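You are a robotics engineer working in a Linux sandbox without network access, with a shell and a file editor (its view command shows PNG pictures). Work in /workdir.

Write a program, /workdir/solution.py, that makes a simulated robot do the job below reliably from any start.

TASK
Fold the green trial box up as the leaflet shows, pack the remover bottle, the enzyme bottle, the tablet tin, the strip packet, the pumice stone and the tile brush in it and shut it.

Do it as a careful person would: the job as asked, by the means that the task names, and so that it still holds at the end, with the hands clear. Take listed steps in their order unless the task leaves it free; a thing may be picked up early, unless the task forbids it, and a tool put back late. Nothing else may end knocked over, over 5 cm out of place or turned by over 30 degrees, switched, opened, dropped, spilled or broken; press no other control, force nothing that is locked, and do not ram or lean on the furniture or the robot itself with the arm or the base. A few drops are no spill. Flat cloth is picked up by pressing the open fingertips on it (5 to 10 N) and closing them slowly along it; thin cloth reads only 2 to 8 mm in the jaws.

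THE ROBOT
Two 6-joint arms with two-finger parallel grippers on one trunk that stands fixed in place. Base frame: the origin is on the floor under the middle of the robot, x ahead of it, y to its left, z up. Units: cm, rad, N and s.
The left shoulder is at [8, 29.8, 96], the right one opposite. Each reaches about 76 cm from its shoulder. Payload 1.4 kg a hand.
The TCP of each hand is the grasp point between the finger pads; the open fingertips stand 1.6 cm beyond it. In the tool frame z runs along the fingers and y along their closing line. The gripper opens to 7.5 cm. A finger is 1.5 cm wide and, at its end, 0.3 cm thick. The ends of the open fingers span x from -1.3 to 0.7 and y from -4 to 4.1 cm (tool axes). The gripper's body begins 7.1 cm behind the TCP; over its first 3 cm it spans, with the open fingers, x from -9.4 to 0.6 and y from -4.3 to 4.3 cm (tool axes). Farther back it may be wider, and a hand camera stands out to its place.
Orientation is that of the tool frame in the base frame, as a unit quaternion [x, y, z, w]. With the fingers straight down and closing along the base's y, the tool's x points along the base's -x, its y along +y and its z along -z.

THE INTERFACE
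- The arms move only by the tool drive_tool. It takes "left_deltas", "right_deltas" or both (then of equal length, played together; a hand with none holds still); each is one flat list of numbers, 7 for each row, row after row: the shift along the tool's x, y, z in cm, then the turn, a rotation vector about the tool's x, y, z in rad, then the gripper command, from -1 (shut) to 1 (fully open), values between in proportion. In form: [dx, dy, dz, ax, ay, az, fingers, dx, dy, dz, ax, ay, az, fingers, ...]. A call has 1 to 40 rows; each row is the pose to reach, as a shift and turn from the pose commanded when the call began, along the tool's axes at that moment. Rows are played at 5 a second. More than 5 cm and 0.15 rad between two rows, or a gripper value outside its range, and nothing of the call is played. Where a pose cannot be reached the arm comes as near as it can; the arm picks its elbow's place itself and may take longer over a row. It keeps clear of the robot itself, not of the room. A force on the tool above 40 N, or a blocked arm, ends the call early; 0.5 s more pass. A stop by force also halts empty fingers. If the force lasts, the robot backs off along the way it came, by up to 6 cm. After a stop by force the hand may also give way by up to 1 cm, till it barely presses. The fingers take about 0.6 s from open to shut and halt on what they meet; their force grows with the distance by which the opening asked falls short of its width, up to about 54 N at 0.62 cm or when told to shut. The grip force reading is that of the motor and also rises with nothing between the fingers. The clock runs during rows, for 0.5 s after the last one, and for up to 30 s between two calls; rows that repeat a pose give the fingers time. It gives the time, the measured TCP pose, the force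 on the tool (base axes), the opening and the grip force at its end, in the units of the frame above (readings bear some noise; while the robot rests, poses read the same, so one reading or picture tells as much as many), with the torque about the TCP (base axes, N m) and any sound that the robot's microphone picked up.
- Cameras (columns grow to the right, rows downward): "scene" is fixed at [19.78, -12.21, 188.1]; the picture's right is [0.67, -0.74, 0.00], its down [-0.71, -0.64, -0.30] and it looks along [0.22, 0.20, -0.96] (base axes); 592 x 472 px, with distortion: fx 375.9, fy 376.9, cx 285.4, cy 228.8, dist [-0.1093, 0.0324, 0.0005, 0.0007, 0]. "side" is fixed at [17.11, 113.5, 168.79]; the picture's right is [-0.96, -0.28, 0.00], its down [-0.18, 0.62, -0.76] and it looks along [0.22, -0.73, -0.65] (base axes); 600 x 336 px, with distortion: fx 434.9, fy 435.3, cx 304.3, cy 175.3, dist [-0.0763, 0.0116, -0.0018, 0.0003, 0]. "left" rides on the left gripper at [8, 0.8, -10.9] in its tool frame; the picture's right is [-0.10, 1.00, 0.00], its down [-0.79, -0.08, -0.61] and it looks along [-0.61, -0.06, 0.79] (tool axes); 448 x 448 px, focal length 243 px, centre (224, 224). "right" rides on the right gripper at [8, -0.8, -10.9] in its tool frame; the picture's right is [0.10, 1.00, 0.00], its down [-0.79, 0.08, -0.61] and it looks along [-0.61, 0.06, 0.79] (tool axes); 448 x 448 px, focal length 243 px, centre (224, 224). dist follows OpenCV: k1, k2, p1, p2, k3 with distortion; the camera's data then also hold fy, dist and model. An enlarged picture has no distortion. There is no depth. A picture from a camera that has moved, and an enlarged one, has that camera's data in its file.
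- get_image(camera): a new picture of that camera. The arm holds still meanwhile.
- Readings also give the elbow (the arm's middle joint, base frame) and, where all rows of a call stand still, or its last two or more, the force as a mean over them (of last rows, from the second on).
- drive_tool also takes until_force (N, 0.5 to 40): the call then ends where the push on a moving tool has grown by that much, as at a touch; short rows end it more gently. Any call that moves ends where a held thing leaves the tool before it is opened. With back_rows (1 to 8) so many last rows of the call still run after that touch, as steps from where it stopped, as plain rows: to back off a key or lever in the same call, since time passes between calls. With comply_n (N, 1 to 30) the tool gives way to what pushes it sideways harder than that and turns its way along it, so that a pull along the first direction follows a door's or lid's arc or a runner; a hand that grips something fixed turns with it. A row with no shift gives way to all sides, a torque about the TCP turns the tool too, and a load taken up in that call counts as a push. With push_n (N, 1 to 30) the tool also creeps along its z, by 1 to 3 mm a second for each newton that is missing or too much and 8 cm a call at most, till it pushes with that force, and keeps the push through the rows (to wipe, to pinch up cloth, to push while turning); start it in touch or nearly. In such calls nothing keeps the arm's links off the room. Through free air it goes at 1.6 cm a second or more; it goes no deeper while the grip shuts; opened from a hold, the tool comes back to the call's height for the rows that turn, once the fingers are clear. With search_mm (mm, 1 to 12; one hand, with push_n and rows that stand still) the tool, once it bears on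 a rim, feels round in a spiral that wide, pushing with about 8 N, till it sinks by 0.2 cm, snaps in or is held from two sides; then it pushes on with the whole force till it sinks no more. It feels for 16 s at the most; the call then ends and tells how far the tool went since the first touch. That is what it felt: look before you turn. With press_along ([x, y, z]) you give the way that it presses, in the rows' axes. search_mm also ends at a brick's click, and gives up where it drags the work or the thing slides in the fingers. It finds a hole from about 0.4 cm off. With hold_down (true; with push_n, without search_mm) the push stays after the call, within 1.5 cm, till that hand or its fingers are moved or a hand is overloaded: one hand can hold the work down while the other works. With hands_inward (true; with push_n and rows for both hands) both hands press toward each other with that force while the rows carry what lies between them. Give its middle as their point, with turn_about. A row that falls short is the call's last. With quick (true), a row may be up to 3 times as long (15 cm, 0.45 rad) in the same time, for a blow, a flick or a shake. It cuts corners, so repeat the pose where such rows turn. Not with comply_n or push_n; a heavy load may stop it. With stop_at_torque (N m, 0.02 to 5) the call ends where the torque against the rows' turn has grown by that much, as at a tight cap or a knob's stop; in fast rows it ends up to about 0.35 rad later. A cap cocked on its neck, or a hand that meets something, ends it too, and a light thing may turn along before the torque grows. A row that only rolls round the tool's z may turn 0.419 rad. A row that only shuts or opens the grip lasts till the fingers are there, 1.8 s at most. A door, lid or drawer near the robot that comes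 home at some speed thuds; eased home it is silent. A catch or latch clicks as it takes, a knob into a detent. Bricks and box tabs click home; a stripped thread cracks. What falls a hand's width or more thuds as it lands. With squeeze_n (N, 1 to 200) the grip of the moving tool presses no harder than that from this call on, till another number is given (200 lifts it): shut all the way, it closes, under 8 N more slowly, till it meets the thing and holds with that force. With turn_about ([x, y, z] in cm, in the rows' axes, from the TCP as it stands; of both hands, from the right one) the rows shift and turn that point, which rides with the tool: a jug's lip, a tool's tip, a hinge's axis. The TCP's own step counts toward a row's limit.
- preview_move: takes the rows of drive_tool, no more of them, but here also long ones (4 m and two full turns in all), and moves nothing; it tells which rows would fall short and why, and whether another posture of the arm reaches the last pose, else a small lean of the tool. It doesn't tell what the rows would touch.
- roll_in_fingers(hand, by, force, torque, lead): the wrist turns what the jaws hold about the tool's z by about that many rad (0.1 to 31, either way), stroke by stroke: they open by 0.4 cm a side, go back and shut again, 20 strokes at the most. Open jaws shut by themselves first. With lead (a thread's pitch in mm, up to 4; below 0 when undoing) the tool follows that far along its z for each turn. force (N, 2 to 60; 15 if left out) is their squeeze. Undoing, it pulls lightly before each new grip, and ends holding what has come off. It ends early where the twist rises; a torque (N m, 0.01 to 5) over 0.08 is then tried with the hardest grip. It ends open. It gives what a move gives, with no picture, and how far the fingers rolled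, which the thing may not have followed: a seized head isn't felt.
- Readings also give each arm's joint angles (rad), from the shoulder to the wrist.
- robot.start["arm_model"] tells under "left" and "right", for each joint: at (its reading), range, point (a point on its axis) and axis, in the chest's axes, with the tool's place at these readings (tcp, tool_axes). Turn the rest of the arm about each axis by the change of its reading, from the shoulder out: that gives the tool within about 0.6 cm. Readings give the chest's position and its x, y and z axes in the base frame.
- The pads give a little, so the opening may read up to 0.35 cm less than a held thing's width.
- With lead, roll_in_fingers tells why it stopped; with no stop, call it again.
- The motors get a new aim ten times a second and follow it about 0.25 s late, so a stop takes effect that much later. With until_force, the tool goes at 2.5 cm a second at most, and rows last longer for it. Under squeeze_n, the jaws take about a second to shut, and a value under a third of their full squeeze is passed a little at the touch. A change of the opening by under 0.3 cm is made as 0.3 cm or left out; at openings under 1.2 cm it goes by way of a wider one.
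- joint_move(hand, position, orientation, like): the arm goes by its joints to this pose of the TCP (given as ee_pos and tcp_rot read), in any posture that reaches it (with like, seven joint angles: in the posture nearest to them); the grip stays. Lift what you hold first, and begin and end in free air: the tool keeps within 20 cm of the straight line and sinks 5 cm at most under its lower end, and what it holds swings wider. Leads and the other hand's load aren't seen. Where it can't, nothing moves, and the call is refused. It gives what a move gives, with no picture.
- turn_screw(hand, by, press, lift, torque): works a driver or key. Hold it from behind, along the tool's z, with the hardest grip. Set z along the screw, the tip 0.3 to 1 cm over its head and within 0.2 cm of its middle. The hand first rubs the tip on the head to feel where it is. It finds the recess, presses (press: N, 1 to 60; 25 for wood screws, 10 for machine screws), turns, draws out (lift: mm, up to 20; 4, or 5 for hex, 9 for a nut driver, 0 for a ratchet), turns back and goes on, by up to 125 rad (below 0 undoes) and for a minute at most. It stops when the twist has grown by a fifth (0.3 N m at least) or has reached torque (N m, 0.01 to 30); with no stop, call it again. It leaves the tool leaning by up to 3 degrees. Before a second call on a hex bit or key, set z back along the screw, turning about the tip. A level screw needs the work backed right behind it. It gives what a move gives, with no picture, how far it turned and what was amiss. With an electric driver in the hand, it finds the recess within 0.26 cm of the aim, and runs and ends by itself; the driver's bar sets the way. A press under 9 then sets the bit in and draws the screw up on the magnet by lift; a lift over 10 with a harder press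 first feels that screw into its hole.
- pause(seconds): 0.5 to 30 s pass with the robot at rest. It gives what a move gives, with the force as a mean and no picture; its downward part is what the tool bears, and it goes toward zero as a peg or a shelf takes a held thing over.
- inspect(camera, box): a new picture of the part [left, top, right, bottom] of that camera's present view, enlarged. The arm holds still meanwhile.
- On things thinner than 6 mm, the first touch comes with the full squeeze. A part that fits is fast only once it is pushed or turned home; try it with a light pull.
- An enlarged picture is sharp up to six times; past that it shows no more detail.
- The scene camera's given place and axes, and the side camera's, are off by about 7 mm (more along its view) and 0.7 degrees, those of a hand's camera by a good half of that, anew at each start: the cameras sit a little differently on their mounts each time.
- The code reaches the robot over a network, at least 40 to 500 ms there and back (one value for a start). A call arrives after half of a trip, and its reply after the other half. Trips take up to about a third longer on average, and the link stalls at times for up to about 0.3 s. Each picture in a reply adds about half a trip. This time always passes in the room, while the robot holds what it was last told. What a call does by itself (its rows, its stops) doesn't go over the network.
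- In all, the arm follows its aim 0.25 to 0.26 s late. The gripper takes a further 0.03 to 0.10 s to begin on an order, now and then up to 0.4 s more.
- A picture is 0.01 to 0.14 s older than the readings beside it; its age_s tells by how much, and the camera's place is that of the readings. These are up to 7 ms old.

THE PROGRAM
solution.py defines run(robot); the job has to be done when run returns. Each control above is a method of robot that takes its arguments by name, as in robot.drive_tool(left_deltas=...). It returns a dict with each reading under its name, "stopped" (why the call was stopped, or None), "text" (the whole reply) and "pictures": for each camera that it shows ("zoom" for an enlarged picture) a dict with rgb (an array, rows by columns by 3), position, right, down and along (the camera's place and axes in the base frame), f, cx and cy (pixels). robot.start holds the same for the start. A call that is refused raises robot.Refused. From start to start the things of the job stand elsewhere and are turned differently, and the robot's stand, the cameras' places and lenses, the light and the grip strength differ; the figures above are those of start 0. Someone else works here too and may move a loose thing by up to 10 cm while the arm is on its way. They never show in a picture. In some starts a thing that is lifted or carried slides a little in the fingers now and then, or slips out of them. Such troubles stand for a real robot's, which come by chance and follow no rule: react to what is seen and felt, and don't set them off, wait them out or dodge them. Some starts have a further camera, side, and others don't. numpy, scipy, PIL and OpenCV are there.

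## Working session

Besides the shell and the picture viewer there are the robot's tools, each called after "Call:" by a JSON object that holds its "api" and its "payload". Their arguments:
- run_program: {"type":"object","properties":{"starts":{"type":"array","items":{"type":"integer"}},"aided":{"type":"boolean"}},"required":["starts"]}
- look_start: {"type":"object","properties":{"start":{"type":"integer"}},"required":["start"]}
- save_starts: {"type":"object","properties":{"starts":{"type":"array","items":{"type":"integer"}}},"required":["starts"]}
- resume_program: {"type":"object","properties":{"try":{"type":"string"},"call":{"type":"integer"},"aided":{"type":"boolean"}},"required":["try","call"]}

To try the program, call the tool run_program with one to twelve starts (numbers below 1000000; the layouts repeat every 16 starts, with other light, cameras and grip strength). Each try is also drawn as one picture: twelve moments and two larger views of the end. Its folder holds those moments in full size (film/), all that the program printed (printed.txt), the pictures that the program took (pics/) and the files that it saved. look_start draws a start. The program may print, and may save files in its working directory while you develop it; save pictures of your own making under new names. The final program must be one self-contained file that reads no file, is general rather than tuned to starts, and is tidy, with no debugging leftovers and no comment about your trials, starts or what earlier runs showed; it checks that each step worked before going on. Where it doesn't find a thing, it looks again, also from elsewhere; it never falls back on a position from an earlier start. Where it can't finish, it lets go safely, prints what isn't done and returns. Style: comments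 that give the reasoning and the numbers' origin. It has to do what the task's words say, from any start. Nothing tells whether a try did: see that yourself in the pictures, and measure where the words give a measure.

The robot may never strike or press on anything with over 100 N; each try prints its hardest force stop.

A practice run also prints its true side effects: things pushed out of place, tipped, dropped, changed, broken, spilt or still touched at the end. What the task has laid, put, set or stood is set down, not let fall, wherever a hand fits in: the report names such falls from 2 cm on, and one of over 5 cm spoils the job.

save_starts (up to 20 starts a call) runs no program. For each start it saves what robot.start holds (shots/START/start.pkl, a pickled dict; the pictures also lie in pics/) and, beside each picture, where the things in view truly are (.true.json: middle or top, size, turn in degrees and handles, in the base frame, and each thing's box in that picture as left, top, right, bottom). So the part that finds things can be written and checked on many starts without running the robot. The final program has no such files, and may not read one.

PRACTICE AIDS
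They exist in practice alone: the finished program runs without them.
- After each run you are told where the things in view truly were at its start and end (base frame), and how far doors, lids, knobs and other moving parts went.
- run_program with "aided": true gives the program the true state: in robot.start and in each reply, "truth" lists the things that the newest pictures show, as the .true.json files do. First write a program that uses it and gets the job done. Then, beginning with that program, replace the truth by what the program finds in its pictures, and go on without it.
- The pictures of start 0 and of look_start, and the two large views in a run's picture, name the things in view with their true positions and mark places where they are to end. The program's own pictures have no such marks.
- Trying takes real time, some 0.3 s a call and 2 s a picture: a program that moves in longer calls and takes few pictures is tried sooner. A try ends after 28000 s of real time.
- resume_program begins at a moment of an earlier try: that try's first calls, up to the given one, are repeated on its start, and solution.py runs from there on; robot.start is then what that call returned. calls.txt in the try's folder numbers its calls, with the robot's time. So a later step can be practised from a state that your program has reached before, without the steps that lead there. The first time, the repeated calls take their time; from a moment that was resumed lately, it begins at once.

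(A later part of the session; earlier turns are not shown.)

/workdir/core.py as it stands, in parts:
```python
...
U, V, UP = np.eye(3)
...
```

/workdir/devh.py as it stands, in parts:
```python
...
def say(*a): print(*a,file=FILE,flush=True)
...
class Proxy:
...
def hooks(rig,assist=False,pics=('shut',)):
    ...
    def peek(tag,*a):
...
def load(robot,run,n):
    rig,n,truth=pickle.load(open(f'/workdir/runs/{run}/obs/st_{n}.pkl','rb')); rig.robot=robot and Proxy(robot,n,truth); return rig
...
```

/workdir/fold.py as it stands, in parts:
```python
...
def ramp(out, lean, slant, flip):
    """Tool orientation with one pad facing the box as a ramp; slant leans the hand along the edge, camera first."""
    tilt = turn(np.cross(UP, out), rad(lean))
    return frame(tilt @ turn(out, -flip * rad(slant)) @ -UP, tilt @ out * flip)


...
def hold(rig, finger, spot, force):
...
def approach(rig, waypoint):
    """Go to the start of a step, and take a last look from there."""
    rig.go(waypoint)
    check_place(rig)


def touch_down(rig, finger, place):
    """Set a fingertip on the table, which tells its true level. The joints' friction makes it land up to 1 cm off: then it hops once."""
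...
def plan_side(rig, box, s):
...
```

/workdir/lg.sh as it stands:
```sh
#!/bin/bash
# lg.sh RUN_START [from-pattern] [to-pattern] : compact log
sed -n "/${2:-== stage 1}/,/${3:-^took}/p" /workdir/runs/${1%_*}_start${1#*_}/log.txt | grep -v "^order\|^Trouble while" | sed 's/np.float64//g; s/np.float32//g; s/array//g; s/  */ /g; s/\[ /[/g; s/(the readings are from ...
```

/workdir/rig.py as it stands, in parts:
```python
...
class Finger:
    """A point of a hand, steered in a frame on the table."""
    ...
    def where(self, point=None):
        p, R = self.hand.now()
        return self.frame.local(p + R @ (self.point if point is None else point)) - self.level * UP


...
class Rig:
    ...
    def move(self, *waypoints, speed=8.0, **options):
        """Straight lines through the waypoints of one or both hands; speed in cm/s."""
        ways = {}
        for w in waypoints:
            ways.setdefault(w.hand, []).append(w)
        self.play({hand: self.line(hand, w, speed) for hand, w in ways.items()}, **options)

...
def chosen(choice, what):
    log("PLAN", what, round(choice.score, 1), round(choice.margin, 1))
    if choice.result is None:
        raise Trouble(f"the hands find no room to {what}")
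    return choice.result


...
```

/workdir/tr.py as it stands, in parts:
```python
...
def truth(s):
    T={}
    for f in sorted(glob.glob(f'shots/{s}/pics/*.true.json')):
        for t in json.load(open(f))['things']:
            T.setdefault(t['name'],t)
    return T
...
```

```bash
cd /workdir && for s in 10 0 6 11 13 4 1 2 3 5 7 8; do echo "== $s: $(head -1 runs/062_start$s/log.txt) $(grep -a '^took' runs/062_start$s/log.txt | cut -c1-24)"; grep -a "TROUBLE\|FAILED\|EXC\|DONE\|VISBAD" runs/062_start$s/log.txt | sed 's/np.float64//g' | cut -c1-130 | uniq -c | head -12; done
```

```text
== 10: began 13:37:30 took 1505 s, cpu 54 call
      1   [119 t270] VISBAD ['far back ear'] [35.02 -2.46] -3.7 {'far': 86, 'fBE': -1, 'fFE': -15} err [-0.02  0.02  0.54] TRUE far=86 fBE
      3 TROUBLE the finger missed the near side
      1   [188 t461] VISBAD ['near front ear'] [36.74  0.67] 10.6 {'near': -8, 'nBE': 3, 'nFE': 10} err [-0.12 -0.01 -0.09] TRUE 
      2 TROUBLE the finger missed the near side
      1 FAILED 1 couldn't fold the near ['fold_sides:67', 'crease:26', 'persist:22']
== 0: began 13:39:27 took 3689 s, cpu 135 cal
      1 TROUBLE the finger missed the near side
      1   [138 t369] VISBAD ['near back ear', 'near front ear'] [39.93  9.01] -27.8 {'near': 92, 'nBE': -24, 'nFE': -1} err [ 0.14 -0.15  
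      1   [142 t380] VISBAD ['pose'] [40.34  8.64] -26.7 {} err [ 0.68 -0.27  2.59] TRUE front=0 near=94 nBE=-38 nFE=-38
      1   [153 t416] VISBAD ['pose'] [37.86 -0.52] 3.4 {} err [ 0.38 -0.29  1.69] TRUE far=0 front=0 near=90 nFE=-38
      1 TROUBLE the left arm can't reach [53.9  7.1 75.9]
      1   [158 t435] VISBAD ['pose'] [38.2  -0.51] 4.1 {'far': 48, 'fBE': 0, 'fFE': 2} err [ 0.62 -0.29  2.35] TRUE 
      1   [164 t451] VISBAD ['pose'] [38.21 -0.45] 4.2 {} err [ 0.63 -0.22  2.49] TRUE far=0 front=0 near=90 nFE=-38
      1   [174 t468] VISBAD ['far back ear'] [37.6 -0.3] 2.8 {'far': 0, 'fBE': -9, 'fFE': 0} err [ 0.03 -0.06  1.1 ] TRUE far=0 front=0 ne
      1   [215 t576] VISBAD ['pose'] [38.14 -0.4 ] 4.5 {} err [ 0.57 -0.17  2.75] TRUE far=93 fBE=-33 fFE=-36 front=-0 nFE=-38
      1   [221 t589] VISBAD ['pose'] [38.34 -0.49] 4.6 {'fBE': 87} err [ 0.76 -0.27  2.9 ] TRUE fBE=87 fFE=-36 front=-0 nFE=-38
      1   [224 t599] VISBAD ['pose'] [38.   -0.43] 4.1 {} err [ 0.42 -0.2   2.32] TRUE fFE=-36 front=-0 near=90 nBE=-38 nFE=-38
      1   [230 t612] VISBAD ['pose'] [37.98 -0.48] 3.9 {'nBE': 81} err [ 0.4  -0.25  2.14] TRUE fBE=87 fFE=-36 front=-0 nBE=83 nFE=-38
== 6: began 13:39:28 took 792 s, cpu 55 calls
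      2 TROUBLE the pumice stone can't be taken
      1 FAILED 1 couldn't put the pumice stone aside ['fold_sides:65', 'persist:22']
== 11: began 13:39:36 took 1414 s, cpu 81 call
      5 TROUBLE the finger missed the near side
      1 FAILED 1 couldn't fold the near ['fold_sides:67', 'crease:26', 'persist:22']
== 13: began 13:37:29 took 3565 s, cpu 162 cal
      1 TROUBLE the finger missed the near side
      1   [112 t287] VISBAD ['near back ear'] [41.52  2.99] -32.5 {'near': 94, 'nBE': -30, 'nFE': -37} err [-0.06 -0.01  0.76] TRUE far=0 
      1   [213 t533] VISBAD ['pose'] [39.41  0.49] 1.2 {} err [-0.54  0.44 -0.59] TRUE far=92 fBE=86 fFE=81 front=0 near=84 nBE=83 nFE=86
      1 TROUBLE the finger didn't get under the front
      1   [264 t654] VISBAD ['front'] [40.08  0.15] 2.2 {'front': 99} err [0.12 0.08 0.4 ] TRUE fBE=85 fFE=90 front=90 inner=92 nBE=83 nFE
      4 TROUBLE the strip packet isn't to be found
      1 FAILED 7 couldn't pack the strip packet ['pack:103', 'persist:22']
== 4: began 13:37:29 took 1679 s, cpu 92 call
      1   [135 t316] VISBAD ['far back ear'] [28.84  8.46] -3.0 {'far': 81, 'fBE': 0, 'fFE': -9} err [-0.19 -0.17 -0.33] TRUE far=86 fBE=-
      1 TROUBLE the finger missed the near side
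      1   [162 t399] VISBAD ['pose'] [39.5  -0.92] 2.3 {'near': -9, 'nBE': 1, 'nFE': 0} err [-0.6  -0.07 -1.06] TRUE 
      1 TROUBLE the finger missed the near side
      1   [180 t456] VISBAD ['pose'] [39.38 -0.9 ] 2.4 {'near': -10, 'nBE': -4, 'nFE': 0} err [-0.62 -0.05 -0.93] TRUE 
      1 TROUBLE the finger missed the near side
      1   [198 t514] VISBAD ['pose'] [39.36 -0.96] 2.6 {'near': -10, 'nBE': -4, 'nFE': 0} err [-0.65 -0.1  -0.74] TRUE 
      1 TROUBLE the finger missed the near side
      1 TROUBLE the left arm can't reach [45.   5.3 79. ]
      1   [217 t571] VISBAD ['pose'] [39.28 -0.99] 2.6 {'near': -10, 'nBE': -4, 'nFE': 0} err [-0.63 -0.13 -0.73] TRUE 
      1 FAILED 1 couldn't fold the near ['fold_sides:67', 'crease:26', 'persist:22']
== 1: began 13:37:30 took 3541 s, cpu 183 cal
      1 TROUBLE stopped in row 7 (left hand): the held thing left the tool; the commanded pose is now the measured one
      1 TROUBLE the finger missed the near side
      1 TROUBLE stopped in row 8 (left hand): the force on the tool passed its limit at 41 N (the readings are from after the stop); the c
      1 TROUBLE the card's edge slips off the finger
      1   [365 t933] VISBAD ['far wing'] [40.53 -3.96] 30.3 {'fwing': 99} err [0.25 0.69 0.42] TRUE far=90 fFE=90 fwing=84 flap=-7 front=9
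      1   [386 t995] VISBAD ['flap'] [39.91  2.22] 6.9 {'flap': 103} err [ 0.31 -0.23  0.05] TRUE far=90 fFE=90 flap=70 front=90 inner=92 
      1 DONE
== 2: began 13:38:24 took 1728 s, cpu 90 call
      4 TROUBLE the card's edge slips off the finger
      1 TROUBLE the right hand doesn't bear on the box
      1 FAILED 1 couldn't fold the far ['fold_sides:67', 'crease:26', 'persist:22']
== 3: began 13:39:36 took 3293 s, cpu 176 cal
      1   [124 t282] VISBAD ['pose'] [34.55 -5.13] 29.6 {} err [-0.59  0.29  0.94] TRUE far=88 fBE=-17 fFE=-17 front=0
      1   [159 t356] VISBAD ['near back ear'] [41.49  0.01] 23.5 {'near': 91, 'nBE': 3, 'nFE': -31} err [ 0.07 -0.21 -0.15] TRUE far=88 fB
      1   [212 t479] VISBAD ['near front ear'] [40.13 -0.17] 4.8 {'nFE': 96} err [ 0.55 -0.36  0.16] TRUE fBE=86 front=-0 nBE=84 nFE=84
      1 TROUBLE the finger didn't get under the front
      1   [269 t623] VISBAD ['pose'] [39.61  1.05] 4.4 {'front': 47} err [ 0.03  0.9  -0.28] TRUE far=87 fBE=86 front=48 near=88 nBE=84
      1   [336 t809] VISBAD ['flap'] [39.62  2.36] 6.5 {'flap': 107} err [ 0.16 -0.41 -0.1 ] TRUE far=90 fFE=90 flap=69 front=90 inner=99 
      1   [398 t935] VISBAD ['pose'] [41.62 -0.77] 12.2 {} err [ 0.85 -0.19  1.58] TRUE back=29 fBE=86 front=90 inner=98 near=89 nBE=84 nF
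      1   [412 t964] VISBAD ['pose'] [41.12 -1.12] 9.6 {} err [ 0.28 -0.44 -1.07] TRUE back=29 far=89 fBE=86 fFE=90 front=90 inner=98 nBE=
      1   [426 t985] VISBAD ['pose'] [41.24 -1.15] 9.1 {} err [ 0.39 -0.5  -1.51] TRUE back=29 far=89 fBE=86 fFE=90 front=90 inner=98 nBE=
      4 TROUBLE the strip packet isn't to be found
      1 FAILED 7 couldn't pack the strip packet ['pack:103', 'persist:22']
== 5: began 13:38:25 took 1351 s, cpu 72 call
      5 TROUBLE the finger missed the near side
      1 FAILED 1 couldn't fold the near ['fold_sides:67', 'crease:26', 'persist:22']
== 7: began 13:38:19 took 3519 s, cpu 148 cal
      1 TROUBLE the finger missed the near side
      1   [199 t499] VISBAD ['near back ear'] [42.52 -0.24] 21.7 {'near': 88, 'nBE': -2, 'nFE': -19} err [0.25 0.05 0.9 ] TRUE far=86 fBE=
      1   [214 t541] VISBAD ['pose'] [39.69  0.11] 4.4 {} err [0.7  0.04 1.63] TRUE far=86 fBE=-11 front=-0 nFE=-17
      1   [220 t552] VISBAD ['pose'] [39.69  0.01] 4.6 {'fBE': 87} err [ 0.69 -0.06  1.78] TRUE fBE=86 front=-0 near=88 nFE=-17
      1   [235 t595] VISBAD ['pose'] [39.3  0.4] 4.2 {} err [0.31 0.34 1.38] TRUE fBE=86 fFE=-11 front=-0 nBE=81
      1   [285 t720] VISBAD ['pose'] [39.55  0.18] 4.4 {'front': 48} err [0.55 0.11 1.61] TRUE far=85 fBE=86 front=48 near=88 nBE=81
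      1   [291 t734] VISBAD ['pose'] [39.61  0.23] 4.4 {} err [0.62 0.16 1.63] TRUE far=85 fBE=86 front=48 near=88 nBE=81
      1   [301 t758] VISBAD ['pose'] [39.85  0.21] 4.8 {'front': 90} err [0.76 0.13 2.01] TRUE fBE=86 fFE=90 front=90 inner=91 nBE=81 nFE=
      1   [318 t810] VISBAD ['pose'] [39.84  0.42] 5.3 {} err [0.66 0.24 1.46] TRUE far=90 fFE=90 front=90 inner=93 near=89 nBE=84 nFE=90 
      1   [353 t908] VISBAD ['pose'] [39.45  1.71] 6.9 {'flap': 64} err [ 0.41 -0.37  1.1 ] TRUE far=90 fFE=90 flap=70 front=90 inner=94 n
      1   [358 t920] VISBAD ['pose'] [41.39 -1.06] 10.2 {'back': 30} err [0.54 0.23 1.42] TRUE far=90 fFE=90 front=90 inner=94 near=89 nBE
      1   [394 t992] VISBAD ['pose'] [41.43 -1.36] 10.0 {} err [ 0.53 -0.07  1.16] TRUE far=90 fBE=85 fFE=90 front=90 inner=94 near=89 nFE
== 8: began 13:38:21 took 3975 s, cpu 170 cal
      3 TROUBLE the finger missed the near side
      1 TROUBLE stopped in row 27 (right hand): the arm was blocked (hand on something outside); the commanded pose is now the measured on
      1 TROUBLE the finger has landed on the near back ear
      2 TROUBLE the card's edge slips off the finger
      1   [397 t980] VISBAD ['pose'] [38.28 -0.05] 2.1 {'front': 90} err [-0.82 -0.09 -0.85] TRUE fBE=84 fFE=90 front=90 inner=98 nBE=83 n
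      1   [402 t992] VISBAD ['pose'] [38.49 -0.33] 2.5 {} err [-0.63 -0.38 -0.5 ] TRUE far=89 fFE=90 front=90 inner=98 near=90 nBE=83 nFE=
      1   [410 t1017] VISBAD ['pose'] [38.64 -0.2 ] 2.3 {'back': 26} err [-0.67 -0.35  0.29] TRUE far=89 fFE=90 front=90 inner=99 near=89 
      1   [443 t1114] VISBAD ['pose'] [39.08  1.46] 6.1 {'back': 21} err [-0.78 -0.23  0.07] TRUE far=89 fFE=90 front=90 inner=99 near=89 
      1   [455 t1146] VISBAD ['pose'] [40.12 -1.1 ] 9.6 {'back': 20} err [-0.66  0.06  0.66] TRUE far=89 fFE=90 front=90 inner=98 near=89 
      1 TROUBLE the strip packet isn't to be found
      1   [590 t1445] VISBAD ['pose'] [40.  -1.2] 9.5 {} err [-0.69 -0.04  0.49] TRUE fwing=83 flap=67 lid=-2 nwing=83
      1 TROUBLE the strip packet isn't to be found
```

```bash
cd /workdir; for s in 11 5; do ./lg.sh 062_$s "STEP fold the near" | grep -v observe | head -26; echo; done
```

```text
STEP fold the near @86 t214 13:51
PLAN raise the near side -4.8 1.6
side right [-10.15 -3.5 -0. ] [0.21 -0.74 -0.64] [0.23 0.67 -0.71]
 hold left [2. 6. 0.] [-0.95 0.43 -0.44] [6.13 2.3 22.66]
 [92 t233] est [52.54 4. ] 22.2 {} err [0. -0. 0.2] TRUE far=0 front=-0 near=0
 down [-0.89 -0.15 0.14] level 0.0
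 down [0.43 0.05 0.2 ] level 0.14
 pried 110 -1.7 [-0.5 -0.01 -0.98]
 [98] pried: far=0 front=-0 near=0
 [100] rest: far=0 front=-0 near=0
 engaged 104 [1.39 -0.08 5.39] [-0.26 0.26 -1.28]
TROUBLE the finger missed the near side
 [107 t275] est [52.48 3.95] 22.3 {'near': 0, 'nBE': 2, 'nFE': -1} err [0.03 -0.06 0.25] TRUE 
STEP fold the near @107 t275 13:53
PLAN raise the near side -4.8 1.6
side right [-10.15 -3.5 -0. ] [0.21 -0.74 -0.64] [0.23 0.67 -0.71]
 hold left [2. 6. 0.] [-0.78 0.4 -0.45] [5.86 2.89 21.63]
 [112 t292] est [52.5 3.97] 22.2 {} err [0.05 -0.05 0.19] TRUE far=0 front=0 near=0
 down [-0.57 -0.11 0.1 ] level 0.0
 down [-0.07 0.02 0.02] level 0.1
 pried 106 -2.13 [-0.16 0.09 -1. ]
 [117] pried: far=0 front=0 near=0
 [119] rest: far=0 front=0 near=0
 engaged 103 [1.19 0.02 5.34] [-0.33 0.09 -1.19]
TROUBLE the finger missed the near side
 [126 t333] est [52.45 3.95] 22.4 {'near': 0, 'nBE': 0, 'nFE': -1} err [0.03 0.04 0.33] TRUE 

STEP fold the near @91 t216 13:50
PLAN raise the near side -5.0 1.4
side right [-10.15 -7. -0. ] [0.08 -0.97 -0.25] [0.3 0.26 -0.92]
 hold left [6. 6. 0.] [-0.79 0.07 -0.09] [4.15 0.5 23.74]
 [96 t230] est [44.87 9.29] -12.2 {} err [0.12 -0.12 -0.1 ] TRUE far=0 front=-0 near=0
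 down [-0.21 -0.54 -0.35] level 0.0
 down [0.1 0.35 0.05] level -0.35
STOP None ['right hand out of reach, approached as far as the arm can: row 15 (row 15: the arm would meet the other arm; short by 0.4 cm and 0.0 rad)'] [('left', ([5.2, -
 pried 10 0.56 [-9.6 0.3 -2.7]
 [101] pried: far=0 front=-0 near=7
 down [1.36 -0.47 -0.14] level -0.3
 down [1.57 1.36 0.17] level -0.44
STOP None ['right hand out of reach, approached as far as the arm can: row 15 (row 15: the arm would meet the other arm; short by 0.5 cm and 0.0 rad)'] [('left', ([4.9, 0
 pried 147 -1.61 [0.9 0.2 0.4]
 [108] pried: far=0 front=0 near=0
 [110] rest: far=0 front=0 near=0
 engaged 147 [5.18 2.05 3.39] [0.83 1.03 -1.19]
TROUBLE the finger missed the near side
STOP None ['right hand out of reach, approached as far as the arm can: row 1 (row 1: the arm would meet the other arm; short by 1.3 cm and 0.052 rad)'] [('left', ([4.5, 0
realign [-5. -25. -5. -38. -17. 44.]
 [118 t279] est [45.11 8.99] -10.1 {'near': -8, 'nBE': 3, 'nFE': -6} err [0.02 0.06 0.04] TRUE 
STEP fold the near @118 t279 13:52
PLAN raise the near side -5.0 1.4
side right [-10.15 -7. -0. ] [0.08 -0.97 -0.25] [0.3 0.26 -0.92]
 hold left [6. 6. 0.] [-0.81 0.09 -0.06] [4.03 0.62 23.66]
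 [123 t294] est [45.03 8.89] -10.0 {} err [-0.04 -0.04 0.13] TRUE far=0 front=0 near=0
```

```bash
cd /workdir && for s in 10 0 6 11 13 4 1 2 3 5 7 8; do echo "== $s"; grep -a -A1 "^side\|pried\|  engaged\|\] rest" runs/062_start$s/log.txt | grep -a "^side\|pried \|engaged\|\] rest\|\] pried" | sed 's/np.float64//g; s/  */ /g; s/\[ /[/g; s/front=-*0//; s/\[[0-9]*\] //' | tr '\n' ' ' | sed 's/side /\n side /g' | cut -c1-250 | head -5; echo; done
```

```text
== 10

 side right [10.15 -7. 0. ] [-0.14 -0.74 -0.65] [-0.15 0.67 -0.73]  pried 120 2.52 [2.32 -0.12 -0.81]  pried: far=8  near=0  pried 45 0.3 [7.77 -0.81 -0.17]  pried: far=49  near=0  rest: far=23  near=0  engaged 44 [3.04 -0.04 2.91] [6.53 -0.01 -1.63]
 side right [-10.15 -7. -0. ] [0.14 -0.74 -0.65] [0.15 0.67 -0.73]  pried 112 -1.76 [-0.45 0.23 -1.6 ]  pried: far=86 fBE=-10  near=0  rest: far=86 fBE=-10  near=0  engaged 107 [1.75 1.24 5.58] [-0.19 0.37 -1.6 ] 
 side right [-10.15 -7. -0. ] [0.14 -0.74 -0.65] [0.15 0.67 -0.73]  pried 113 -2.14 [-0.38 0.75 -1.05]  pried: far=86 fBE=-10  near=0  rest: far=86 fBE=-10  near=0  engaged 108 [1.97 1.57 6.03] [-0.35 0.12 -1.58] 
 side right [-10.15 -7. -0. ] [0.14 -0.74 -0.65] [0.15 0.67 -0.73]  pried 113 -2.48 [0.09 0.11 -1.42]  pried: far=86 fBE=-10  near=0  rest: far=86 fBE=-10  near=0  engaged 107 [1.87 1.43 6.22] [-0.59 0.42 -1.05] 

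== 0

 side left [-10.15 0. 0. ] [0.21 0.74 -0.64] [0.23 -0.67 -0.71]  pried 115 -1.45 [-0.22 0.27 -0.47]  pried: far=0  near=2  rest: far=0  near=2  engaged 106 [1.3 1.15 4.51] [-0.14 0.54 -0.74] 
 side left [-10.15 0. 0. ] [0.21 0.74 -0.64] [0.23 -0.67 -0.71]  pried 43 -0.01 [-6.35 3.81 -1.56]  pried: far=0  near=41  rest: far=0  near=18  engaged 56 [-2.34 0.07 3.4 ] [-3.26 2.03 -2.79] 
 side left [10.15 7. 0. ] [-0.21 0.74 -0.64] [-0.23 -0.67 -0.71] 
 side left [10.15 7. 0. ] [-0.14 0.74 -0.65] [-0.15 -0.67 -0.73]  engaged 56 [1.99 -0.05 2.9 ] [2.82 -0.13 -0.51] 

== 6

== 11

 side right [-10.15 -3.5 -0. ] [0.21 -0.74 -0.64] [0.23 0.67 -0.71]  pried 110 -1.7 [-0.5 -0.01 -0.98]  pried: far=0  near=0  rest: far=0  near=0  engaged 104 [1.39 -0.08 5.39] [-0.26 0.26 -1.28] 
 side right [-10.15 -3.5 -0. ] [0.21 -0.74 -0.64] [0.23 0.67 -0.71]  pried 106 -2.13 [-0.16 0.09 -1. ]  pried: far=0  near=0  rest: far=0  near=0  engaged 103 [1.19 0.02 5.34] [-0.33 0.09 -1.19] 
 side right [-10.15 -3.5 -0. ] [0.21 -0.74 -0.64] [0.23 0.67 -0.71]  pried 105 -2.07 [-1.05 -0.09 -1.41]  pried: far=0  near=0  rest: far=0  near=0  engaged 103 [1.15 -0.11 5.2 ] [-0.83 -0.05 -1.13] 
 side right [-10.15 -3.5 -0. ] [0.21 -0.74 -0.64] [0.23 0.67 -0.71]  pried 106 -2.21 [0.77 0.21 -0.37]  pried: far=0  near=0  rest: far=0  near=0  engaged 103 [1.28 -0.24 5.35] [-0.16 0.16 -1.5 ] 

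== 13

 side left [-10.15 0. 0. ] [0.21 0.74 -0.64] [0.23 -0.67 -0.71]  pried 111 -1.48 [0.42 0.19 -0.55]  pried: far=0  near=8  rest: far=0  near=7  engaged 104 [1.31 0.84 5.2 ] [-0.43 0.26 -0.62] 
 side left [-10.15 0. 0. ] [0.21 0.74 -0.64] [0.23 -0.67 -0.71]  pried 53 0.45 [-5. 3.84 -0.18]  pried: far=0  near=55  rest: far=0  near=26  engaged 62 [-1.77 0.17 3.27] [-2.15 1.39 -5.47] 
 side left [10.15 7. 0. ] [-0.21 0.74 -0.64] [-0.23 -0.67 -0.71]  pried 109 2.4 [2.7 -0.58 -0.6 ]  pried: far=9  near=90 nFE=-41  pried 51 0.41 [8.68 1.09 0.49]  pried: far=53  near=90 nFE=-41  rest: far=25  near=90 nFE=-41  engaged 47 [2.33 0.21 2.5

== 4

 side right [10.15 -3.5 0. ] [-0.15 -0.87 -0.48] [-0.27 0.5 -0.82]  pried 114 2.23 [2.13 1.49 -0.52]  pried: far=5  near=0  pried 44 0.3 [8.73 0.47 -0.76]  pried: far=43  near=0  rest: far=20  near=0  engaged 44 [2.8 -0.37 2.66] [6.86 1.34 -2.13] 
 side right [-10.15 -7. -0. ] [0.08 -0.97 -0.25] [0.3 0.26 -0.92]  pried 97 -0.27 [-0.25 0.18 -1.18]  pried: far=86 fBE=-9  near=0  rest: far=86 fBE=-9  near=0  engaged 92 [0.21 1.85 4.87] [-0.14 0.03 -1.18] 
 side right [-10.15 -7. -0. ] [0.08 -0.97 -0.25] [0.3 0.26 -0.92]  pried 97 -0.44 [0.07 -0.18 -1.37]  pried: far=86 fBE=-9  near=0  rest: far=86 fBE=-9  near=0  engaged 91 [0.09 1.61 4.84] [-0.09 0.12 -1.05] 
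 side right [-10.15 -7. -0. ] [0.08 -0.97 -0.25] [0.3 0.26 -0.92]  pried 97 -0.42 [-0.27 0.15 -1.11]  pried: far=85 fBE=-9  near=0  rest: far=85 fBE=-9  near=0  engaged 91 [0.09 1.63 4.82] [-0.35 0.01 -1.08] 

== 1

 side right [-10.15 -7. -0. ] [0.21 -0.74 -0.64] [0.23 0.67 -0.71]  pried 110 -1.55 [-0.27 -0.26 -0.03]  pried: far=0  near=4  rest: far=0  near=4  engaged 107 [1.61 -1.28 5.22] [0.07 0.05 -0.56] 
 side right [-10.15 -7. -0. ] [0.21 -0.74 -0.64] [0.23 0.67 -0.71]  pried 45 0.13 [-5.05 -5.07 -0.54]  pried: far=0  near=47  rest: far=0  near=21  engaged 62 [-1.85 -0.09 3.47] [-3.12 -1.25 -4.36] 
 side left [10.15 3.5 0. ] [-0.21 0.74 -0.64] [-0.23 -0.67 -0.71]  pried 118 2.15 [3.15 -0.69 -0.5 ]  pried: far=2  near=90 nFE=-32  pried 40 0.17 [9.4 1.41 -0.49]  pried: far=40  near=90 nFE=-32  rest: far=18  near=90 nFE=-32  engaged 34 [3.26 0.37 

== 2

 side right [10.15 -7. 0. ] [-0.21 -0.74 -0.64] [-0.23 0.67 -0.71]  pried 114 1.88 [1.83 0.56 -0.63]  pried: far=9  near=0  pried 65 1.15 [6.77 0.47 0.46]  pried: far=68  near=0  pried 86 3.77 [6.63 1.45 -6.34]  pried: back=4 far=63  near=0 nBE=3 
 side left [10.15 3.5 0. ] [-0.21 0.74 -0.64] [-0.23 -0.67 -0.71]  pried 83 3.99 [5.12 -0.13 -7.01]  pried: far=64  near=0  pried 103 4.05 [4.8 -0.2 -7.04]  pried: far=63  near=0  pried 126 3.93 [4.28 0.33 -6.3 ]  pried: far=62  near=0 
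 side left [10.15 3.5 0. ] [-0.21 0.74 -0.64] [-0.23 -0.67 -0.71]  pried 75 3.66 [4.13 0.24 -5.98]  pried: far=64  near=0  pried 91 3.8 [4.25 0.4 -6.79]  pried: far=64 front=1 near=0  pried 110 3.83 [4.97 0.7 -7. ]  pried: far=63 front=1 near=0 
 side left [10.15 3.5 0. ] [-0.15 0.87 -0.48] [-0.27 -0.5 -0.82]  pried 68 3.04 [3.84 0.36 -5.44]  pried: far=65 front=1 near=0  pried 83 3.3 [3.71 0.78 -5.88]  pried: far=65 front=1 near=0  pried 89 3.29 [4.48 0.8 -6.23]  pried: far=65  near=0 

== 3

 side left [10.15 0. 0. ] [-0.21 0.74 -0.64] [-0.23 -0.67 -0.71]  pried 109 2.38 [1.75 -1.13 -1. ]  pried: far=6  near=0  pried 40 0.1 [7.01 2.85 -1.19]  pried: far=39  near=0  rest: far=17  near=0  engaged 37 [3.45 0.06 2.56] [5.8 1.56 -2.58] 
 side right [-10.15 -7. -0. ] [0.21 -0.74 -0.64] [0.23 0.67 -0.71]  pried 112 -1.79 [0.51 0.6 -0.11]  pried: far=88 fBE=-17  near=7  rest: far=88 fBE=-17  near=7  engaged 31 [-4.44 -0.06 2.71] [-5.72 -2.34 -3.42]  pried 41 1.72 [0.08 -0.17 -0.9 ]  pr

== 5

 side right [-10.15 -7. -0. ] [0.08 -0.97 -0.25] [0.3 0.26 -0.92]  pried 10 0.56 [-9.6 0.3 -2.7]  pried: far=0  near=7  pried 147 -1.61 [0.9 0.2 0.4]  pried: far=0  near=0  rest: far=0  near=0  engaged 147 [5.18 2.05 3.39] [0.83 1.03 -1.19] 
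 side right [-10.15 -7. -0. ] [0.08 -0.97 -0.25] [0.3 0.26 -0.92]  pried 99 0.11 [-0.01 -0.59 -0.72]  pried: far=0  near=0  rest: far=0  near=0  engaged 86 [-0.29 0.94 4.31] [-0.01 0.04 -1.14] 
 side right [-10.15 0. 0. ] [0.15 -0.87 -0.48] [0.27 0.5 -0.82]  pried 103 -0.93 [-0.22 -0.54 -0.79]  pried: far=0  near=0  rest: far=0  near=0  engaged 91 [0.11 1.04 4.78] [0.05 -0.16 -1.28] 
 side right [-10.15 0. 0. ] [0.15 -0.87 -0.48] [0.27 0.5 -0.82]  pried 104 -1.05 [0.03 -0.69 -0.78]  pried: far=0  near=0  rest: far=0  near=0  engaged 92 [0.17 1.05 4.85] [-0.54 0.24 -0.98] 

== 7

 side left [10.15 3.5 0. ] [-0.21 0.74 -0.64] [-0.23 -0.67 -0.71]  pried 123 1.86 [1.44 0.04 -0.94]  pried: far=2  near=0  pried 40 0.04 [7.52 3.49 -1.09]  pried: far=39  near=0  rest: far=17  near=0  engaged 40 [3.29 0.23 2.78] [6.18 2.09 -2.18] 
 side right [-10.15 -7. -0. ] [0.21 -0.74 -0.64] [0.23 0.67 -0.71]  pried 117 -2.44 [0.29 0.17 -0.58]  pried: far=86 fBE=-11  near=3  rest: far=86 fBE=-11  near=3  engaged 107 [1.63 -0.08 5.19] [-0.27 0.37 -1.1 ] 
 side right [-10.15 -7. -0. ] [0.21 -0.74 -0.64] [0.23 0.67 -0.71]  pried 39 0.07 [-6.64 -2.87 -2.42]  pried: far=86 fBE=-11  near=38  rest: far=86 fBE=-11  near=16  engaged 49 [-2.68 -0.11 3.12] [-3.99 -0.81 -3.56]  pried 32 -0.01 [0.31 -4.33 -0.67]

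== 8

 side right [-10.15 -7. -0. ] [0.21 -0.74 -0.64] [0.23 0.67 -0.71]  pried 111 -2.48 [-0.74 0.61 -0.22]  pried: far=0  near=0  rest: far=0  near=0  engaged 105 [1.37 -0.22 5.12] [-0.43 0.36 -1.16] 
 side right [-10.15 -7. -0. ] [0.21 -0.74 -0.64] [0.23 0.67 -0.71]  pried 111 -2.51 [-0.26 0.11 -0.65]  pried: far=0  near=1  rest: far=0  near=1  engaged 104 [1.31 -0.23 5.16] [-0.3 0.22 -1.24] 
 side right [-10.15 -7. -0. ] [0.21 -0.74 -0.64] [0.23 0.67 -0.71]  pried 112 -2.58 [-0.43 0.21 -0.5 ]  pried: far=0  near=1  rest: far=0  near=1  engaged 105 [1.39 -0.13 5.28] [-0.56 0.42 -1.06] 
 side right [-10.15 -7. -0. ] [0.21 -0.74 -0.64] [0.23 0.67 -0.71] 
```

```bash
cd /workdir && cat > solution.py <<'E'
import sys; sys.path.insert(0,'/workdir')
from devh import *
@guard
def run(robot):
    rig=load(robot,'062_start11',86); hooks(rig); s=-1; out=s*U
    (finger, arc), holder = chosen(plan_side(rig, rig.box, s), "side")
    hold(rig,*holder); approach(rig, finger.to(arc.at(0, 1) + 4 * UP))
    edge=arc.hinge+5.15*out; H=finger.hand
    def st(tag,*w,pk=False,**k):
        rig.move(*w,**k); say(tag,finger.where()-edge,'felt',rig.box.R.T@H.felt,'way',H.way,'dq',(1000*(H.sent-H.q)).round(),'hold',rig.holder.where())
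        if pk: peek('a')
    for down,push,lift in ((2,12,4.5),(5,12,2),(5,17,2)):
        say('----',down,push,lift)
        touch_down(rig,finger,edge+0.9*out); say('down',finger.where()-edge,rig.box.R.T@H.felt)
        st('edge',finger.to(edge,-0.3*push*out-down*UP,3))
        st('push',finger.to(edge,-push*out-down*UP,3))
        if finger.where()[0]-edge[0]<1:
            st('free',finger.to(edge,-push*out,3))
            for k in (1,2,3,4,5,6):
                st('lift%d'%k,finger.to(arc.hinge+5.15*arc.ray(3.8*k),-push*out+min(k/4,1)*lift*UP,2),pk=True)
                if finger.where()[0]-edge[0]>2: break
        got=finger.where()
        rig.move(finger.to(got + UP, rows=3), finger.to(edge + out + (got[2] + 1) * UP)); peek('rest')
E
echo ok
```

```text
ok
```

Call:
{"api": "resume_program", "payload": {"try": "062_start11", "call": 86, "aided": true}}

```text
start 11: the program ran to its end; ended at 248 s after 13 calls; force stops 0; side effects: trial box is still touched; trial box left side is still touched; picture: runs/063_start11/film.png
truly, at the start (base frame, cm): green trial box middle [52.8, 3.5, 74.1], turned 22.0 degrees; remover bottle middle [36.5, -21.3, 75.1], turned 127.0 degrees; green trial box inside top [52.7, 3.6, 74.3], turned 22.0 degrees; enzyme bottle middle [50.0, -33.0, 75.1], turned 62.0 degrees; tablet tin middle [64.7, -21.1, 75.1], turned 88.0 degrees; strip packet middle [54.2, 55.2, 75.0], turned -159.0 degrees; pumice stone middle [42.2, 53.1, 75.1], turned 152.0 degrees; tile brush middle [64.5, 31.3, 75.1], turned -6.0 degrees; green trial box lid flap middle [40.0, 34.9, 74.1], turned to 0.0 degrees (shut 90.0, open 0.0); green trial box left lid wing middle [33.0, 20.8, 74.1], turned to 0.0 degrees (shut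 90.0, open 0.0); green trial box lid middle [44.0, 24.9, 74.1], turned to 0.0 degrees (shut 90.0, open 0.0); green trial box left front ear middle [45.4, -12.2, 74.1], turned to -0.0 degrees (shut 90.0, open 0.0); green trial box right lid wing middle [54.8, 29.7, 74.1], turned to 0.0 degrees (shut 90.0, open 0.0)
truly, at the end (base frame, cm): green trial box middle [52.8, 3.5, 74.1], turned 22.0 degrees; remover bottle middle [36.7, -36.1, 75.1], turned 128.0 degrees; green trial box inside top [52.7, 3.6, 74.3], turned 22.0 degrees; enzyme bottle middle [50.0, -33.0, 75.1], turned 62.0 degrees; tablet tin middle [56.5, -41.6, 75.2], turned 18.0 degrees; strip packet middle [54.2, 55.2, 75.0], turned -159.0 degrees; pumice stone middle [42.2, 53.1, 75.1], turned 152.0 degrees; tile brush middle [64.5, 31.3, 75.1], turned -6.0 degrees; green trial box left side middle [40.9, -1.4, 74.2], turned to 0.0 degrees (shut 90.0, open 0.0); green trial box back wall middle [48.3, 14.4, 74.2], turned to 0.1 degrees (shut 90.0, open 0.0); green trial box left front ear middle [45.4, -12.2, 74.2], turned to -0.0 degrees (shut 90.0, open 0.0); green trial box right back ear middle [60.2, 19.2, 74.2], turned to 0.1 degrees (shut 90.0, open 0.0); green trial box right side middle [64.6, 8.3, 74.2], turned to 0.1 degrees (shut 90.0, open 0.0); green trial box front wall middle [57.2, -7.5, 74.2], turned to -0.0 degrees (shut 90.0, open 0.0); green trial box left back ear middle [36.5, 9.5, 74.2], turned to 0.1 degrees (shut 90.0, open 0.0); green trial box wall top middle [58.4, -10.2, 74.2], turned to -0.0 degrees (shut 90.0, open 0.0)
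truly, parts that move: green trial box lid flap turns from 90 (shut) to 0 (open) degrees: 0 at the start, 0 to 0 on the way, 0 at the end; green trial box left lid wing turns from 90 (shut) to 0 (open) degrees: 0 at the start, 0 to 0 on the way, 0 at the end; green trial box lid turns from 90 (shut) to 0 (open) degrees: 0 at the start, -0.1 to 0 on the way, -0.1 at the end; green trial box left front ear turns from 90 (shut) to 0 (open) degrees: -0 at the start, -0 to -0 on the way, -0 at the end; green trial box right lid wing turns from 90 (shut) to 0 (open) degrees: 0 at the start, 0 to 0 on the way, 0 at the end; green trial box back wall turns from 90 (shut) to 0 (open) degrees: -0 at the start, -0 to 0.1 on the way, 0.1 at the end; green trial box right back ear turns from 90 (shut) to 0 (open) degrees: 0 at the start, 0 to 0.1 on the way, 0.1 at the end; green trial box left back ear turns from 90 (shut) to 0 (open) degrees: 0 at the start, 0 to 0.1 on the way, 0.1 at the end
```

```bash
cd /workdir; ./lg.sh 063_11 "hold"; W=220 ./lg.sh 063_11 "^down" | head -0
```

```text
 hold left [2. 6. 0.] [-0.95 0.43 -0.42] [5.87 2.65 21.79]
 travel right [0.46 0.54 1.99 0.16 0.86 -1.53] vias 0 short 0.0
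 observe 0 ['scene', 'right'] 205 [1. 1.] [0.07 0.08] [] [0.03 0.01] -0.0
 [92 t233] est [52.54 4. ] 22.2 {} err [0.01 -0.01 0.19] TRUE far=0 front=-0 near=0
---- 2 12 4.5
 down [-0.45 -0.14 0.14] level 0.0
 down [-0.09 0.02 -0.03] level 0.14
down [-0.99 0.02 0. ] [-1.46 -3.1 9.05]
edge [-0.47 -0.23 0.17] felt [-6.35 -0.96 5.48] way [-0.54 1. -1. 1. -1. -1. ] dq [-4. 33. -32. -97. 14. -31.] hold [0.91 6.43 -0.52]
push [-0.13 -0.53 0.28] felt [-13.16 -2.56 4.43] way [0.96 1. -0.43 -0.88 -1. 0.95] dq [-3. 12. -63. -318. 39. -52.] hold [0.91 6.43 -0.52]
free [-0.07 -0.52 0.3 ] felt [-12.04 -3.58 6.79] way [0.96 1. 0.97 -0.88 -1. 0.95] dq [-3. 3. -45. -325. 24. -53.] hold [0.91 6.43 -0.52]
STOP stopped in row 4 (right hand): the arm was blocked (hand on something outside) [] [('left', ([4.13, 3.33, 24.2 ]), (4.7), (9.9)), ('right', ([-7.64, -6.01, 0.62]), (
EXC ['run:20', 'st:10', 'move:308', 'play:250', 'send:281'] Trouble('stopped in row 4 (right hand): the arm was blocked (hand on something outside)')
took 78 s, cpu 2 calls,real,robot: {'drive_tool': [11.0, 73.0, 248.0], 'inspect': [1.0, 2.0, 0.0], 'get_image': [1.0, 2.0, 0.0]}
```

```bash
cd /workdir && cat > solution.py <<'E'
import sys; sys.path.insert(0,'/workdir')
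from devh import *
@guard
def run(robot):
    rig=load(robot,'062_start11',86); hooks(rig); s=-1; out=s*U
    (finger, arc), holder = chosen(plan_side(rig, rig.box, s), "side")
    hold(rig,*holder); approach(rig, finger.to(arc.at(0, 1) + 4 * UP))
    edge=arc.hinge+5.15*out; H=finger.hand
    def st(tag,*w,pk=False,**k):
        rig.move(*w,**k); say(tag,finger.where()-edge,'felt',rig.box.R.T@H.felt,'hold',rig.holder.where())
        if pk: peek('a')
    at=lambda a: arc.hinge+5.15*arc.ray(a)
    for lean,down,push,lift in ((18,2,12,0),(18,5,12,2),(8,4,12,2),(18,4,16,2),(8,4,16,2)):
        say('----',lean,down,push,lift)
        level=finger.level; finger=Finger(H,rig.box,ramp(out,lean,42,-1 if (ramp(out,18,42,-1)==finger.R).all() or (ramp(out,8,42,-1)==finger.R).all() else 1),7.5); finger.level=level
        rig.move(finger.to(edge+out+2*UP))
        touch_down(rig,finger,edge+0.9*out)
        st('done',finger.to(edge,-0.3*push*out-down*UP,3),finger.to(edge,-push*out-down*UP,4),finger.to(edge,-push*out,2),finger.to(at(12),-push*out+lift*UP,5),finger.to(at(22),-0.9*push*out+lift*UP,5),
           finger.to(at(22),-0.9*push*out+lift*UP,2),finger.to(at(14),-0.35*push*out,4),pk=True)
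        got=finger.where()
        rig.move(finger.to(got + 0.5*UP, rows=3), finger.to(edge + 1.5*out + (got[2] + 1) * UP)); peek('rest')
        if rig.robot.truth['near']['now']>1.5: break
E
echo ok
```

```text
ok
```

Call:
{"api": "resume_program", "payload": {"try": "062_start11", "call": 86, "aided": true}}

```text
start 11: the program ran to its end; ended at 298 s after 36 calls; force stops 0; side effects: trial box is still touched; picture: runs/064_start11/film.png
truly, at the start (base frame, cm): green trial box middle [52.8, 3.5, 74.1], turned 22.0 degrees; remover bottle middle [36.5, -21.3, 75.1], turned 127.0 degrees; green trial box inside top [52.7, 3.6, 74.3], turned 22.0 degrees; enzyme bottle middle [50.0, -33.0, 75.1], turned 62.0 degrees; tablet tin middle [64.7, -21.1, 75.1], turned 88.0 degrees; strip packet middle [54.2, 55.2, 75.0], turned -159.0 degrees; pumice stone middle [42.2, 53.1, 75.1], turned 152.0 degrees; tile brush middle [64.5, 31.3, 75.1], turned -6.0 degrees; green trial box lid flap middle [40.0, 34.9, 74.1], turned to 0.0 degrees (shut 90.0, open 0.0); green trial box left lid wing middle [33.0, 20.8, 74.1], turned to 0.0 degrees (shut 90.0, open 0.0); green trial box lid middle [44.0, 24.9, 74.1], turned to 0.0 degrees (shut 90.0, open 0.0); green trial box left front ear middle [45.4, -12.2, 74.1], turned to -0.0 degrees (shut 90.0, open 0.0); green trial box right lid wing middle [54.8, 29.7, 74.1], turned to 0.0 degrees (shut 90.0, open 0.0)
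truly, at the end (base frame, cm): green trial box middle [52.9, 3.5, 74.1], turned 23.0 degrees; remover bottle middle [36.7, -36.1, 75.1], turned 128.0 degrees; green trial box inside top [52.8, 3.6, 74.3], turned 23.0 degrees; enzyme bottle middle [50.0, -33.0, 75.1], turned 62.0 degrees; tablet tin middle [56.5, -41.6, 75.2], turned 18.0 degrees; strip packet middle [54.2, 55.2, 75.0], turned -159.0 degrees; pumice stone middle [42.2, 53.1, 75.1], turned 152.0 degrees; tile brush middle [64.5, 31.3, 75.1], turned -6.0 degrees; green trial box left side middle [41.1, -1.5, 74.2], turned to 1.0 degrees (shut 90.0, open 0.0); green trial box back wall middle [48.3, 14.4, 74.1], turned to 0.1 degrees (shut 90.0, open 0.0); green trial box left front ear middle [45.7, -12.3, 74.2], turned to -0.0 degrees (shut 90.0, open 0.0); green trial box right back ear middle [60.1, 19.3, 74.2], turned to 0.1 degrees (shut 90.0, open 0.0); green trial box right side middle [64.7, 8.5, 74.2], turned to 0.1 degrees (shut 90.0, open 0.0); green trial box front wall middle [57.5, -7.4, 74.2], turned to -0.0 degrees (shut 90.0, open 0.0); green trial box left back ear middle [36.5, 9.4, 74.2], turned to 0.1 degrees (shut 90.0, open 0.0); green trial box lid middle [43.9, 24.8, 74.2], turned to -0.1 degrees (shut 90.0, open 0.0)
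truly, parts that move: green trial box lid flap turns from 90 (shut) to 0 (open) degrees: 0 at the start, 0 to 0 on the way, 0 at the end; green trial box left lid wing turns from 90 (shut) to 0 (open) degrees: 0 at the start, 0 to 0 on the way, 0 at the end; green trial box lid turns from 90 (shut) to 0 (open) degrees: 0 at the start, -0.1 to 0 on the way, -0.1 at the end; green trial box left front ear turns from 90 (shut) to 0 (open) degrees: -0 at the start, -0 to -0 on the way, -0 at the end; green trial box right lid wing turns from 90 (shut) to 0 (open) degrees: 0 at the start, 0 to 0 on the way, 0 at the end; green trial box inner wall turns from 90 (shut) to 0 (open) degrees: -0 at the start, -0 to -0 on the way, -0 at the end; green trial box wall top turns from 90 (shut) to 0 (open) degrees: -0 at the start, -0 to -0 on the way, -0 at the end; green trial box front wall turns from 90 (shut) to 0 (open) degrees: -0 at the start, -0 to -0 on the way, -0 at the end
```

```bash
cd /workdir; ./lg.sh 064_11 "hold"
```

```text
 hold left [2. 6. 0.] [-0.95 0.43 -0.42] [4.42 3.26 22.65]
 travel right [0.46 0.54 1.99 0.16 0.86 -1.53] vias 0 short 0.0
 observe 0 ['scene', 'right'] 209 [1. 1.] [0.07 0.08] [] [-0. 0.01] -0.1
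 [92 t233] est [52.52 3.99] 22.2 {} err [-0.02 0. 0.18] TRUE far=0 front=-0 near=0
---- 18 2 12 0
 down [-0.22 -0.12 0.19] level 0.0
done [-0.34 -0.34 0.62] felt [-4.55 -1.28 -0.16] hold [1. 6.47 -0.49]
 [96] a: far=0 front=-0 near=5
 [98] rest: far=0 front=-0 near=1
---- 18 5 12 2
 down [-0.26 -0.06 -0. ] level 0.19
done [-0.39 -0.33 0.79] felt [-3.57 -0.79 -0.49] hold [1.04 6.49 -0.49]
 [102] a: far=0 front=-0 near=8
 [104] rest: far=0 front=-0 near=1
---- 8 4 12 2
 down [-0.1 -0.08 0. ] level 0.19
done [-0.37 -0.27 0.76] felt [-3.8 0.07 -0.79] hold [1.05 6.48 -0.44]
 [108] a: far=0 front=-0 near=7
 [110] rest: far=0 front=-0 near=1
---- 18 4 16 2
 down [-0.3 -0.14 0.01] level 0.19
done [-0.2 -0.51 0.71] felt [-5.28 -1.18 -0.13] hold [1.09 6.44 -0.44]
 [114] a: far=0 front=-0 near=7
 [116] rest: far=0 front=-0 near=1
---- 8 4 16 2
 down [-0.17 -0.07 -0. ] level 0.2
done [-0.16 -0.42 0.69] felt [-6.06 -1.58 -0.06] hold [1.07 6.46 -0.49]
 [120] a: far=0 front=-0 near=6
 [122] rest: far=0 front=-0 near=1
took 211 s, cpu 2 calls,real,robot: {'drive_tool': [24.0, 188.0, 297.0], 'inspect': [1.0, 2.0, 0.0], 'get_image': [11.0, 19.0, 0.0]}
```

```bash
cd /workdir && for s in 0 13 1 3 7 8; do echo "== $s"; ./lg.sh 062_$s "== stage 3" "== stage 4" | grep -a "^front\|pried\|rest\|under\|TROU\|STOP\| up \|held\| down" | sed 's/far=[0-9]* //; s/near=[0-9]* *//; s/[fn][BF]E=[-0-9]* *//g; s/\[[0-9]*\] //; s/level [-0-9.]*//' | tr '\n' '|' | cut -c1-900; echo; done
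```

```text
== 0
front [2.5 -20.29 0. ] [-1. 0. -0.] [0. 0.71 -0.71]| down [-0.42 -0.09 -0.02] | down [0.14 0.05 0.04] | pried 38 1.34 [-0.01 -0.21 -0.76]| pried: front=0 | rest: front=0 | under [0.17 -3.38 0.14] [1.35 -14.99 1.88]|TROUBLE the finger didn't get under the front|front [2.5 -20.29 0. ] [-1. 0. -0.] [0. 0.71 -0.71]| down [-0.14 -0.15 -0.01] | pried 40 1.49 [0.46 0.33 -0.96]| pried: front=1 | rest: front=1 | under [-0.26 -3.69 0.18] [1.15 -15.48 1.94]|TROUBLE the finger didn't get under the front|front [2.5 -20.29 0. ] [-1. 0. -0.] [0. 0.71 -0.71]| down [-0.18 -0.24 0.05] | pried 32 0.05 [0.12 -4.52 -0.61]| pried: front=24 inner=9 top=10| rest: front=8 | under [-0.24 -2.13 0.58] [1.2 -12.05 0.97]| up [0.18 0.2 0.35]| held: front=90 inner=4 top=5|

== 13
front [-2.5 -20.29 0. ] [-1. 0. -0.] [0. 0.71 -0.71]| down [-0.28 -0.11 -0.11] | pried 40 1.14 [-0.01 -0.89 -1.04]| pried: front=2 | rest: front=2 | under [-0.11 -3.96 0.14] [0.3 -18.01 4.82]|TROUBLE the finger didn't get under the front|front [-2.5 -20.29 0. ] [-1. 0. -0.] [0. 0.71 -0.71]| down [-0.33 -0.15 -0.16] | pried 32 -0.2 [-0.33 -4.65 -0.77]| pried: front=22 inner=10 top=11| rest: front=7 | under [0.16 0.38 0.87] [1.77 -2.61 -1.24]| up [-0. 0.19 0.31]| held: front=90 inner=3 top=5|

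== 1
front [2.5 -20.29 0. ] [-1. 0. -0.] [0. 0.71 -0.71]| down [-0.23 -0.13 0.03] | pried 40 1.79 [0.18 0.01 -1.29]| pried: front=1 | down [-0.24 -0.12 -0.01] | pried 42 1.87 [-0.1 0.01 -0.91]| pried: front=1 | down [-0.22 -0.09 0.08] | pried 42 1.86 [0.02 -0.22 -0.84]| pried: front=1 |TROUBLE the card's edge slips off the finger|front [2.5 -20.29 0. ] [-1. 0. -0.] [0. 0.71 -0.71]| down [-0.2 -0.1 0.09] | pried 41 1.74 [-0.2 -0.08 -0.82]| pried: front=0 | down [-0.13 -0.08 -0.03] | pried 32 0.05 [0.3 -4.49 -0.49]| pried: front=22 inner=11 top=12| rest: front=7 | under [-0.22 0.81 0.79] [2.11 -1.89 -1.51]| up [-0.18 0.34 0.29]| held: front=90 inner=3 top=6|

== 3
front [2.5 -20.29 0. ] [-1. 0. -0.] [0. 0.71 -0.71]| down [-0.05 -0.18 0.03] | pried 41 1.72 [0.08 -0.17 -0.9 ]| pried: front=1 | down [-0.09 -0.1 -0.01] | pried 40 1.54 [0.12 0.13 -0.68]| pried: front=2 | rest: front=2 | under [0.03 -2.39 0.15] [1.34 -12.39 0.05]|TROUBLE the finger didn't get under the front|front [2.5 -20.29 0. ] [-1. 0. -0.] [0. 0.71 -0.71]| down [-0.16 0.04 0.02] | pried 33 0.71 [0.21 -2.31 -1.97]| pried: front=27 inner=9 top=10| rest: front=10 | under [-0.32 1. 0.95] [1.53 -2.97 -0.87]| up [-0.08 0.43 0.25]| held: front=90 inner=3 top=6|

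== 7
front [0. -20.29 0. ] [-1. 0. -0.] [0. 0.71 -0.71]| down [-0.31 -0.13 -0.17] | pried 32 -0.01 [0.31 -4.33 -0.67]| pried: front=22 inner=10 top=11| rest: front=7 | under [-0.38 0.79 0.79] [1.39 -1.95 -1.37]| up [-0.21 0.34 0.24]| held: front=90 inner=4 top=6|

== 8
front [2.5 -20.29 0. ] [-1. 0. -0.] [0. 0.71 -0.71]| down [-0.42 -0.19 -0.3 ] | down [0.45 0.07 -0.05] | pried 42 1.78 [-0.09 0.1 -0.82]| pried: front=-0 | down [-0.05 -0.04 0.01] | pried 41 1.78 [0.24 -0.06 -0.91]| pried: front=0 | down [-0.01 -0.13 0.02] | pried 44 1.82 [0. -0.05 -1.02]| pried: front=0 |TROUBLE the card's edge slips off the finger|front [2.5 -20.29 0. ] [-1. 0. -0.] [0. 0.71 -0.71]| down [-0.08 -0.16 -0.29] | pried 42 1.78 [-0.04 -0.54 -0.91]| pried: front=0 | down [-0.17 -0.03 -0.03] | pried 41 1.78 [0.02 -0.36 -1.33]| pried: front=0 | down [-0.18 -0.22 -0.04] | pried 42 1.99 [0.14 -0.28 -0.88]| pried: front=0 |TROUBLE the card's edge slips off the finger|front [2.5 -20.29 0. ] [-1. 0. -0.] [0. 0.71 -0.71]| down [-0.18 -0.13 -0.33] | pried 31 0.09 [0.09 -3.33 -1.43]| pried: front=21 inner=10 top=11| rest: front=6 | under [-0.21 -1.92 0.39] [0.79 -11.44 0.9 ]| up [0.13
```

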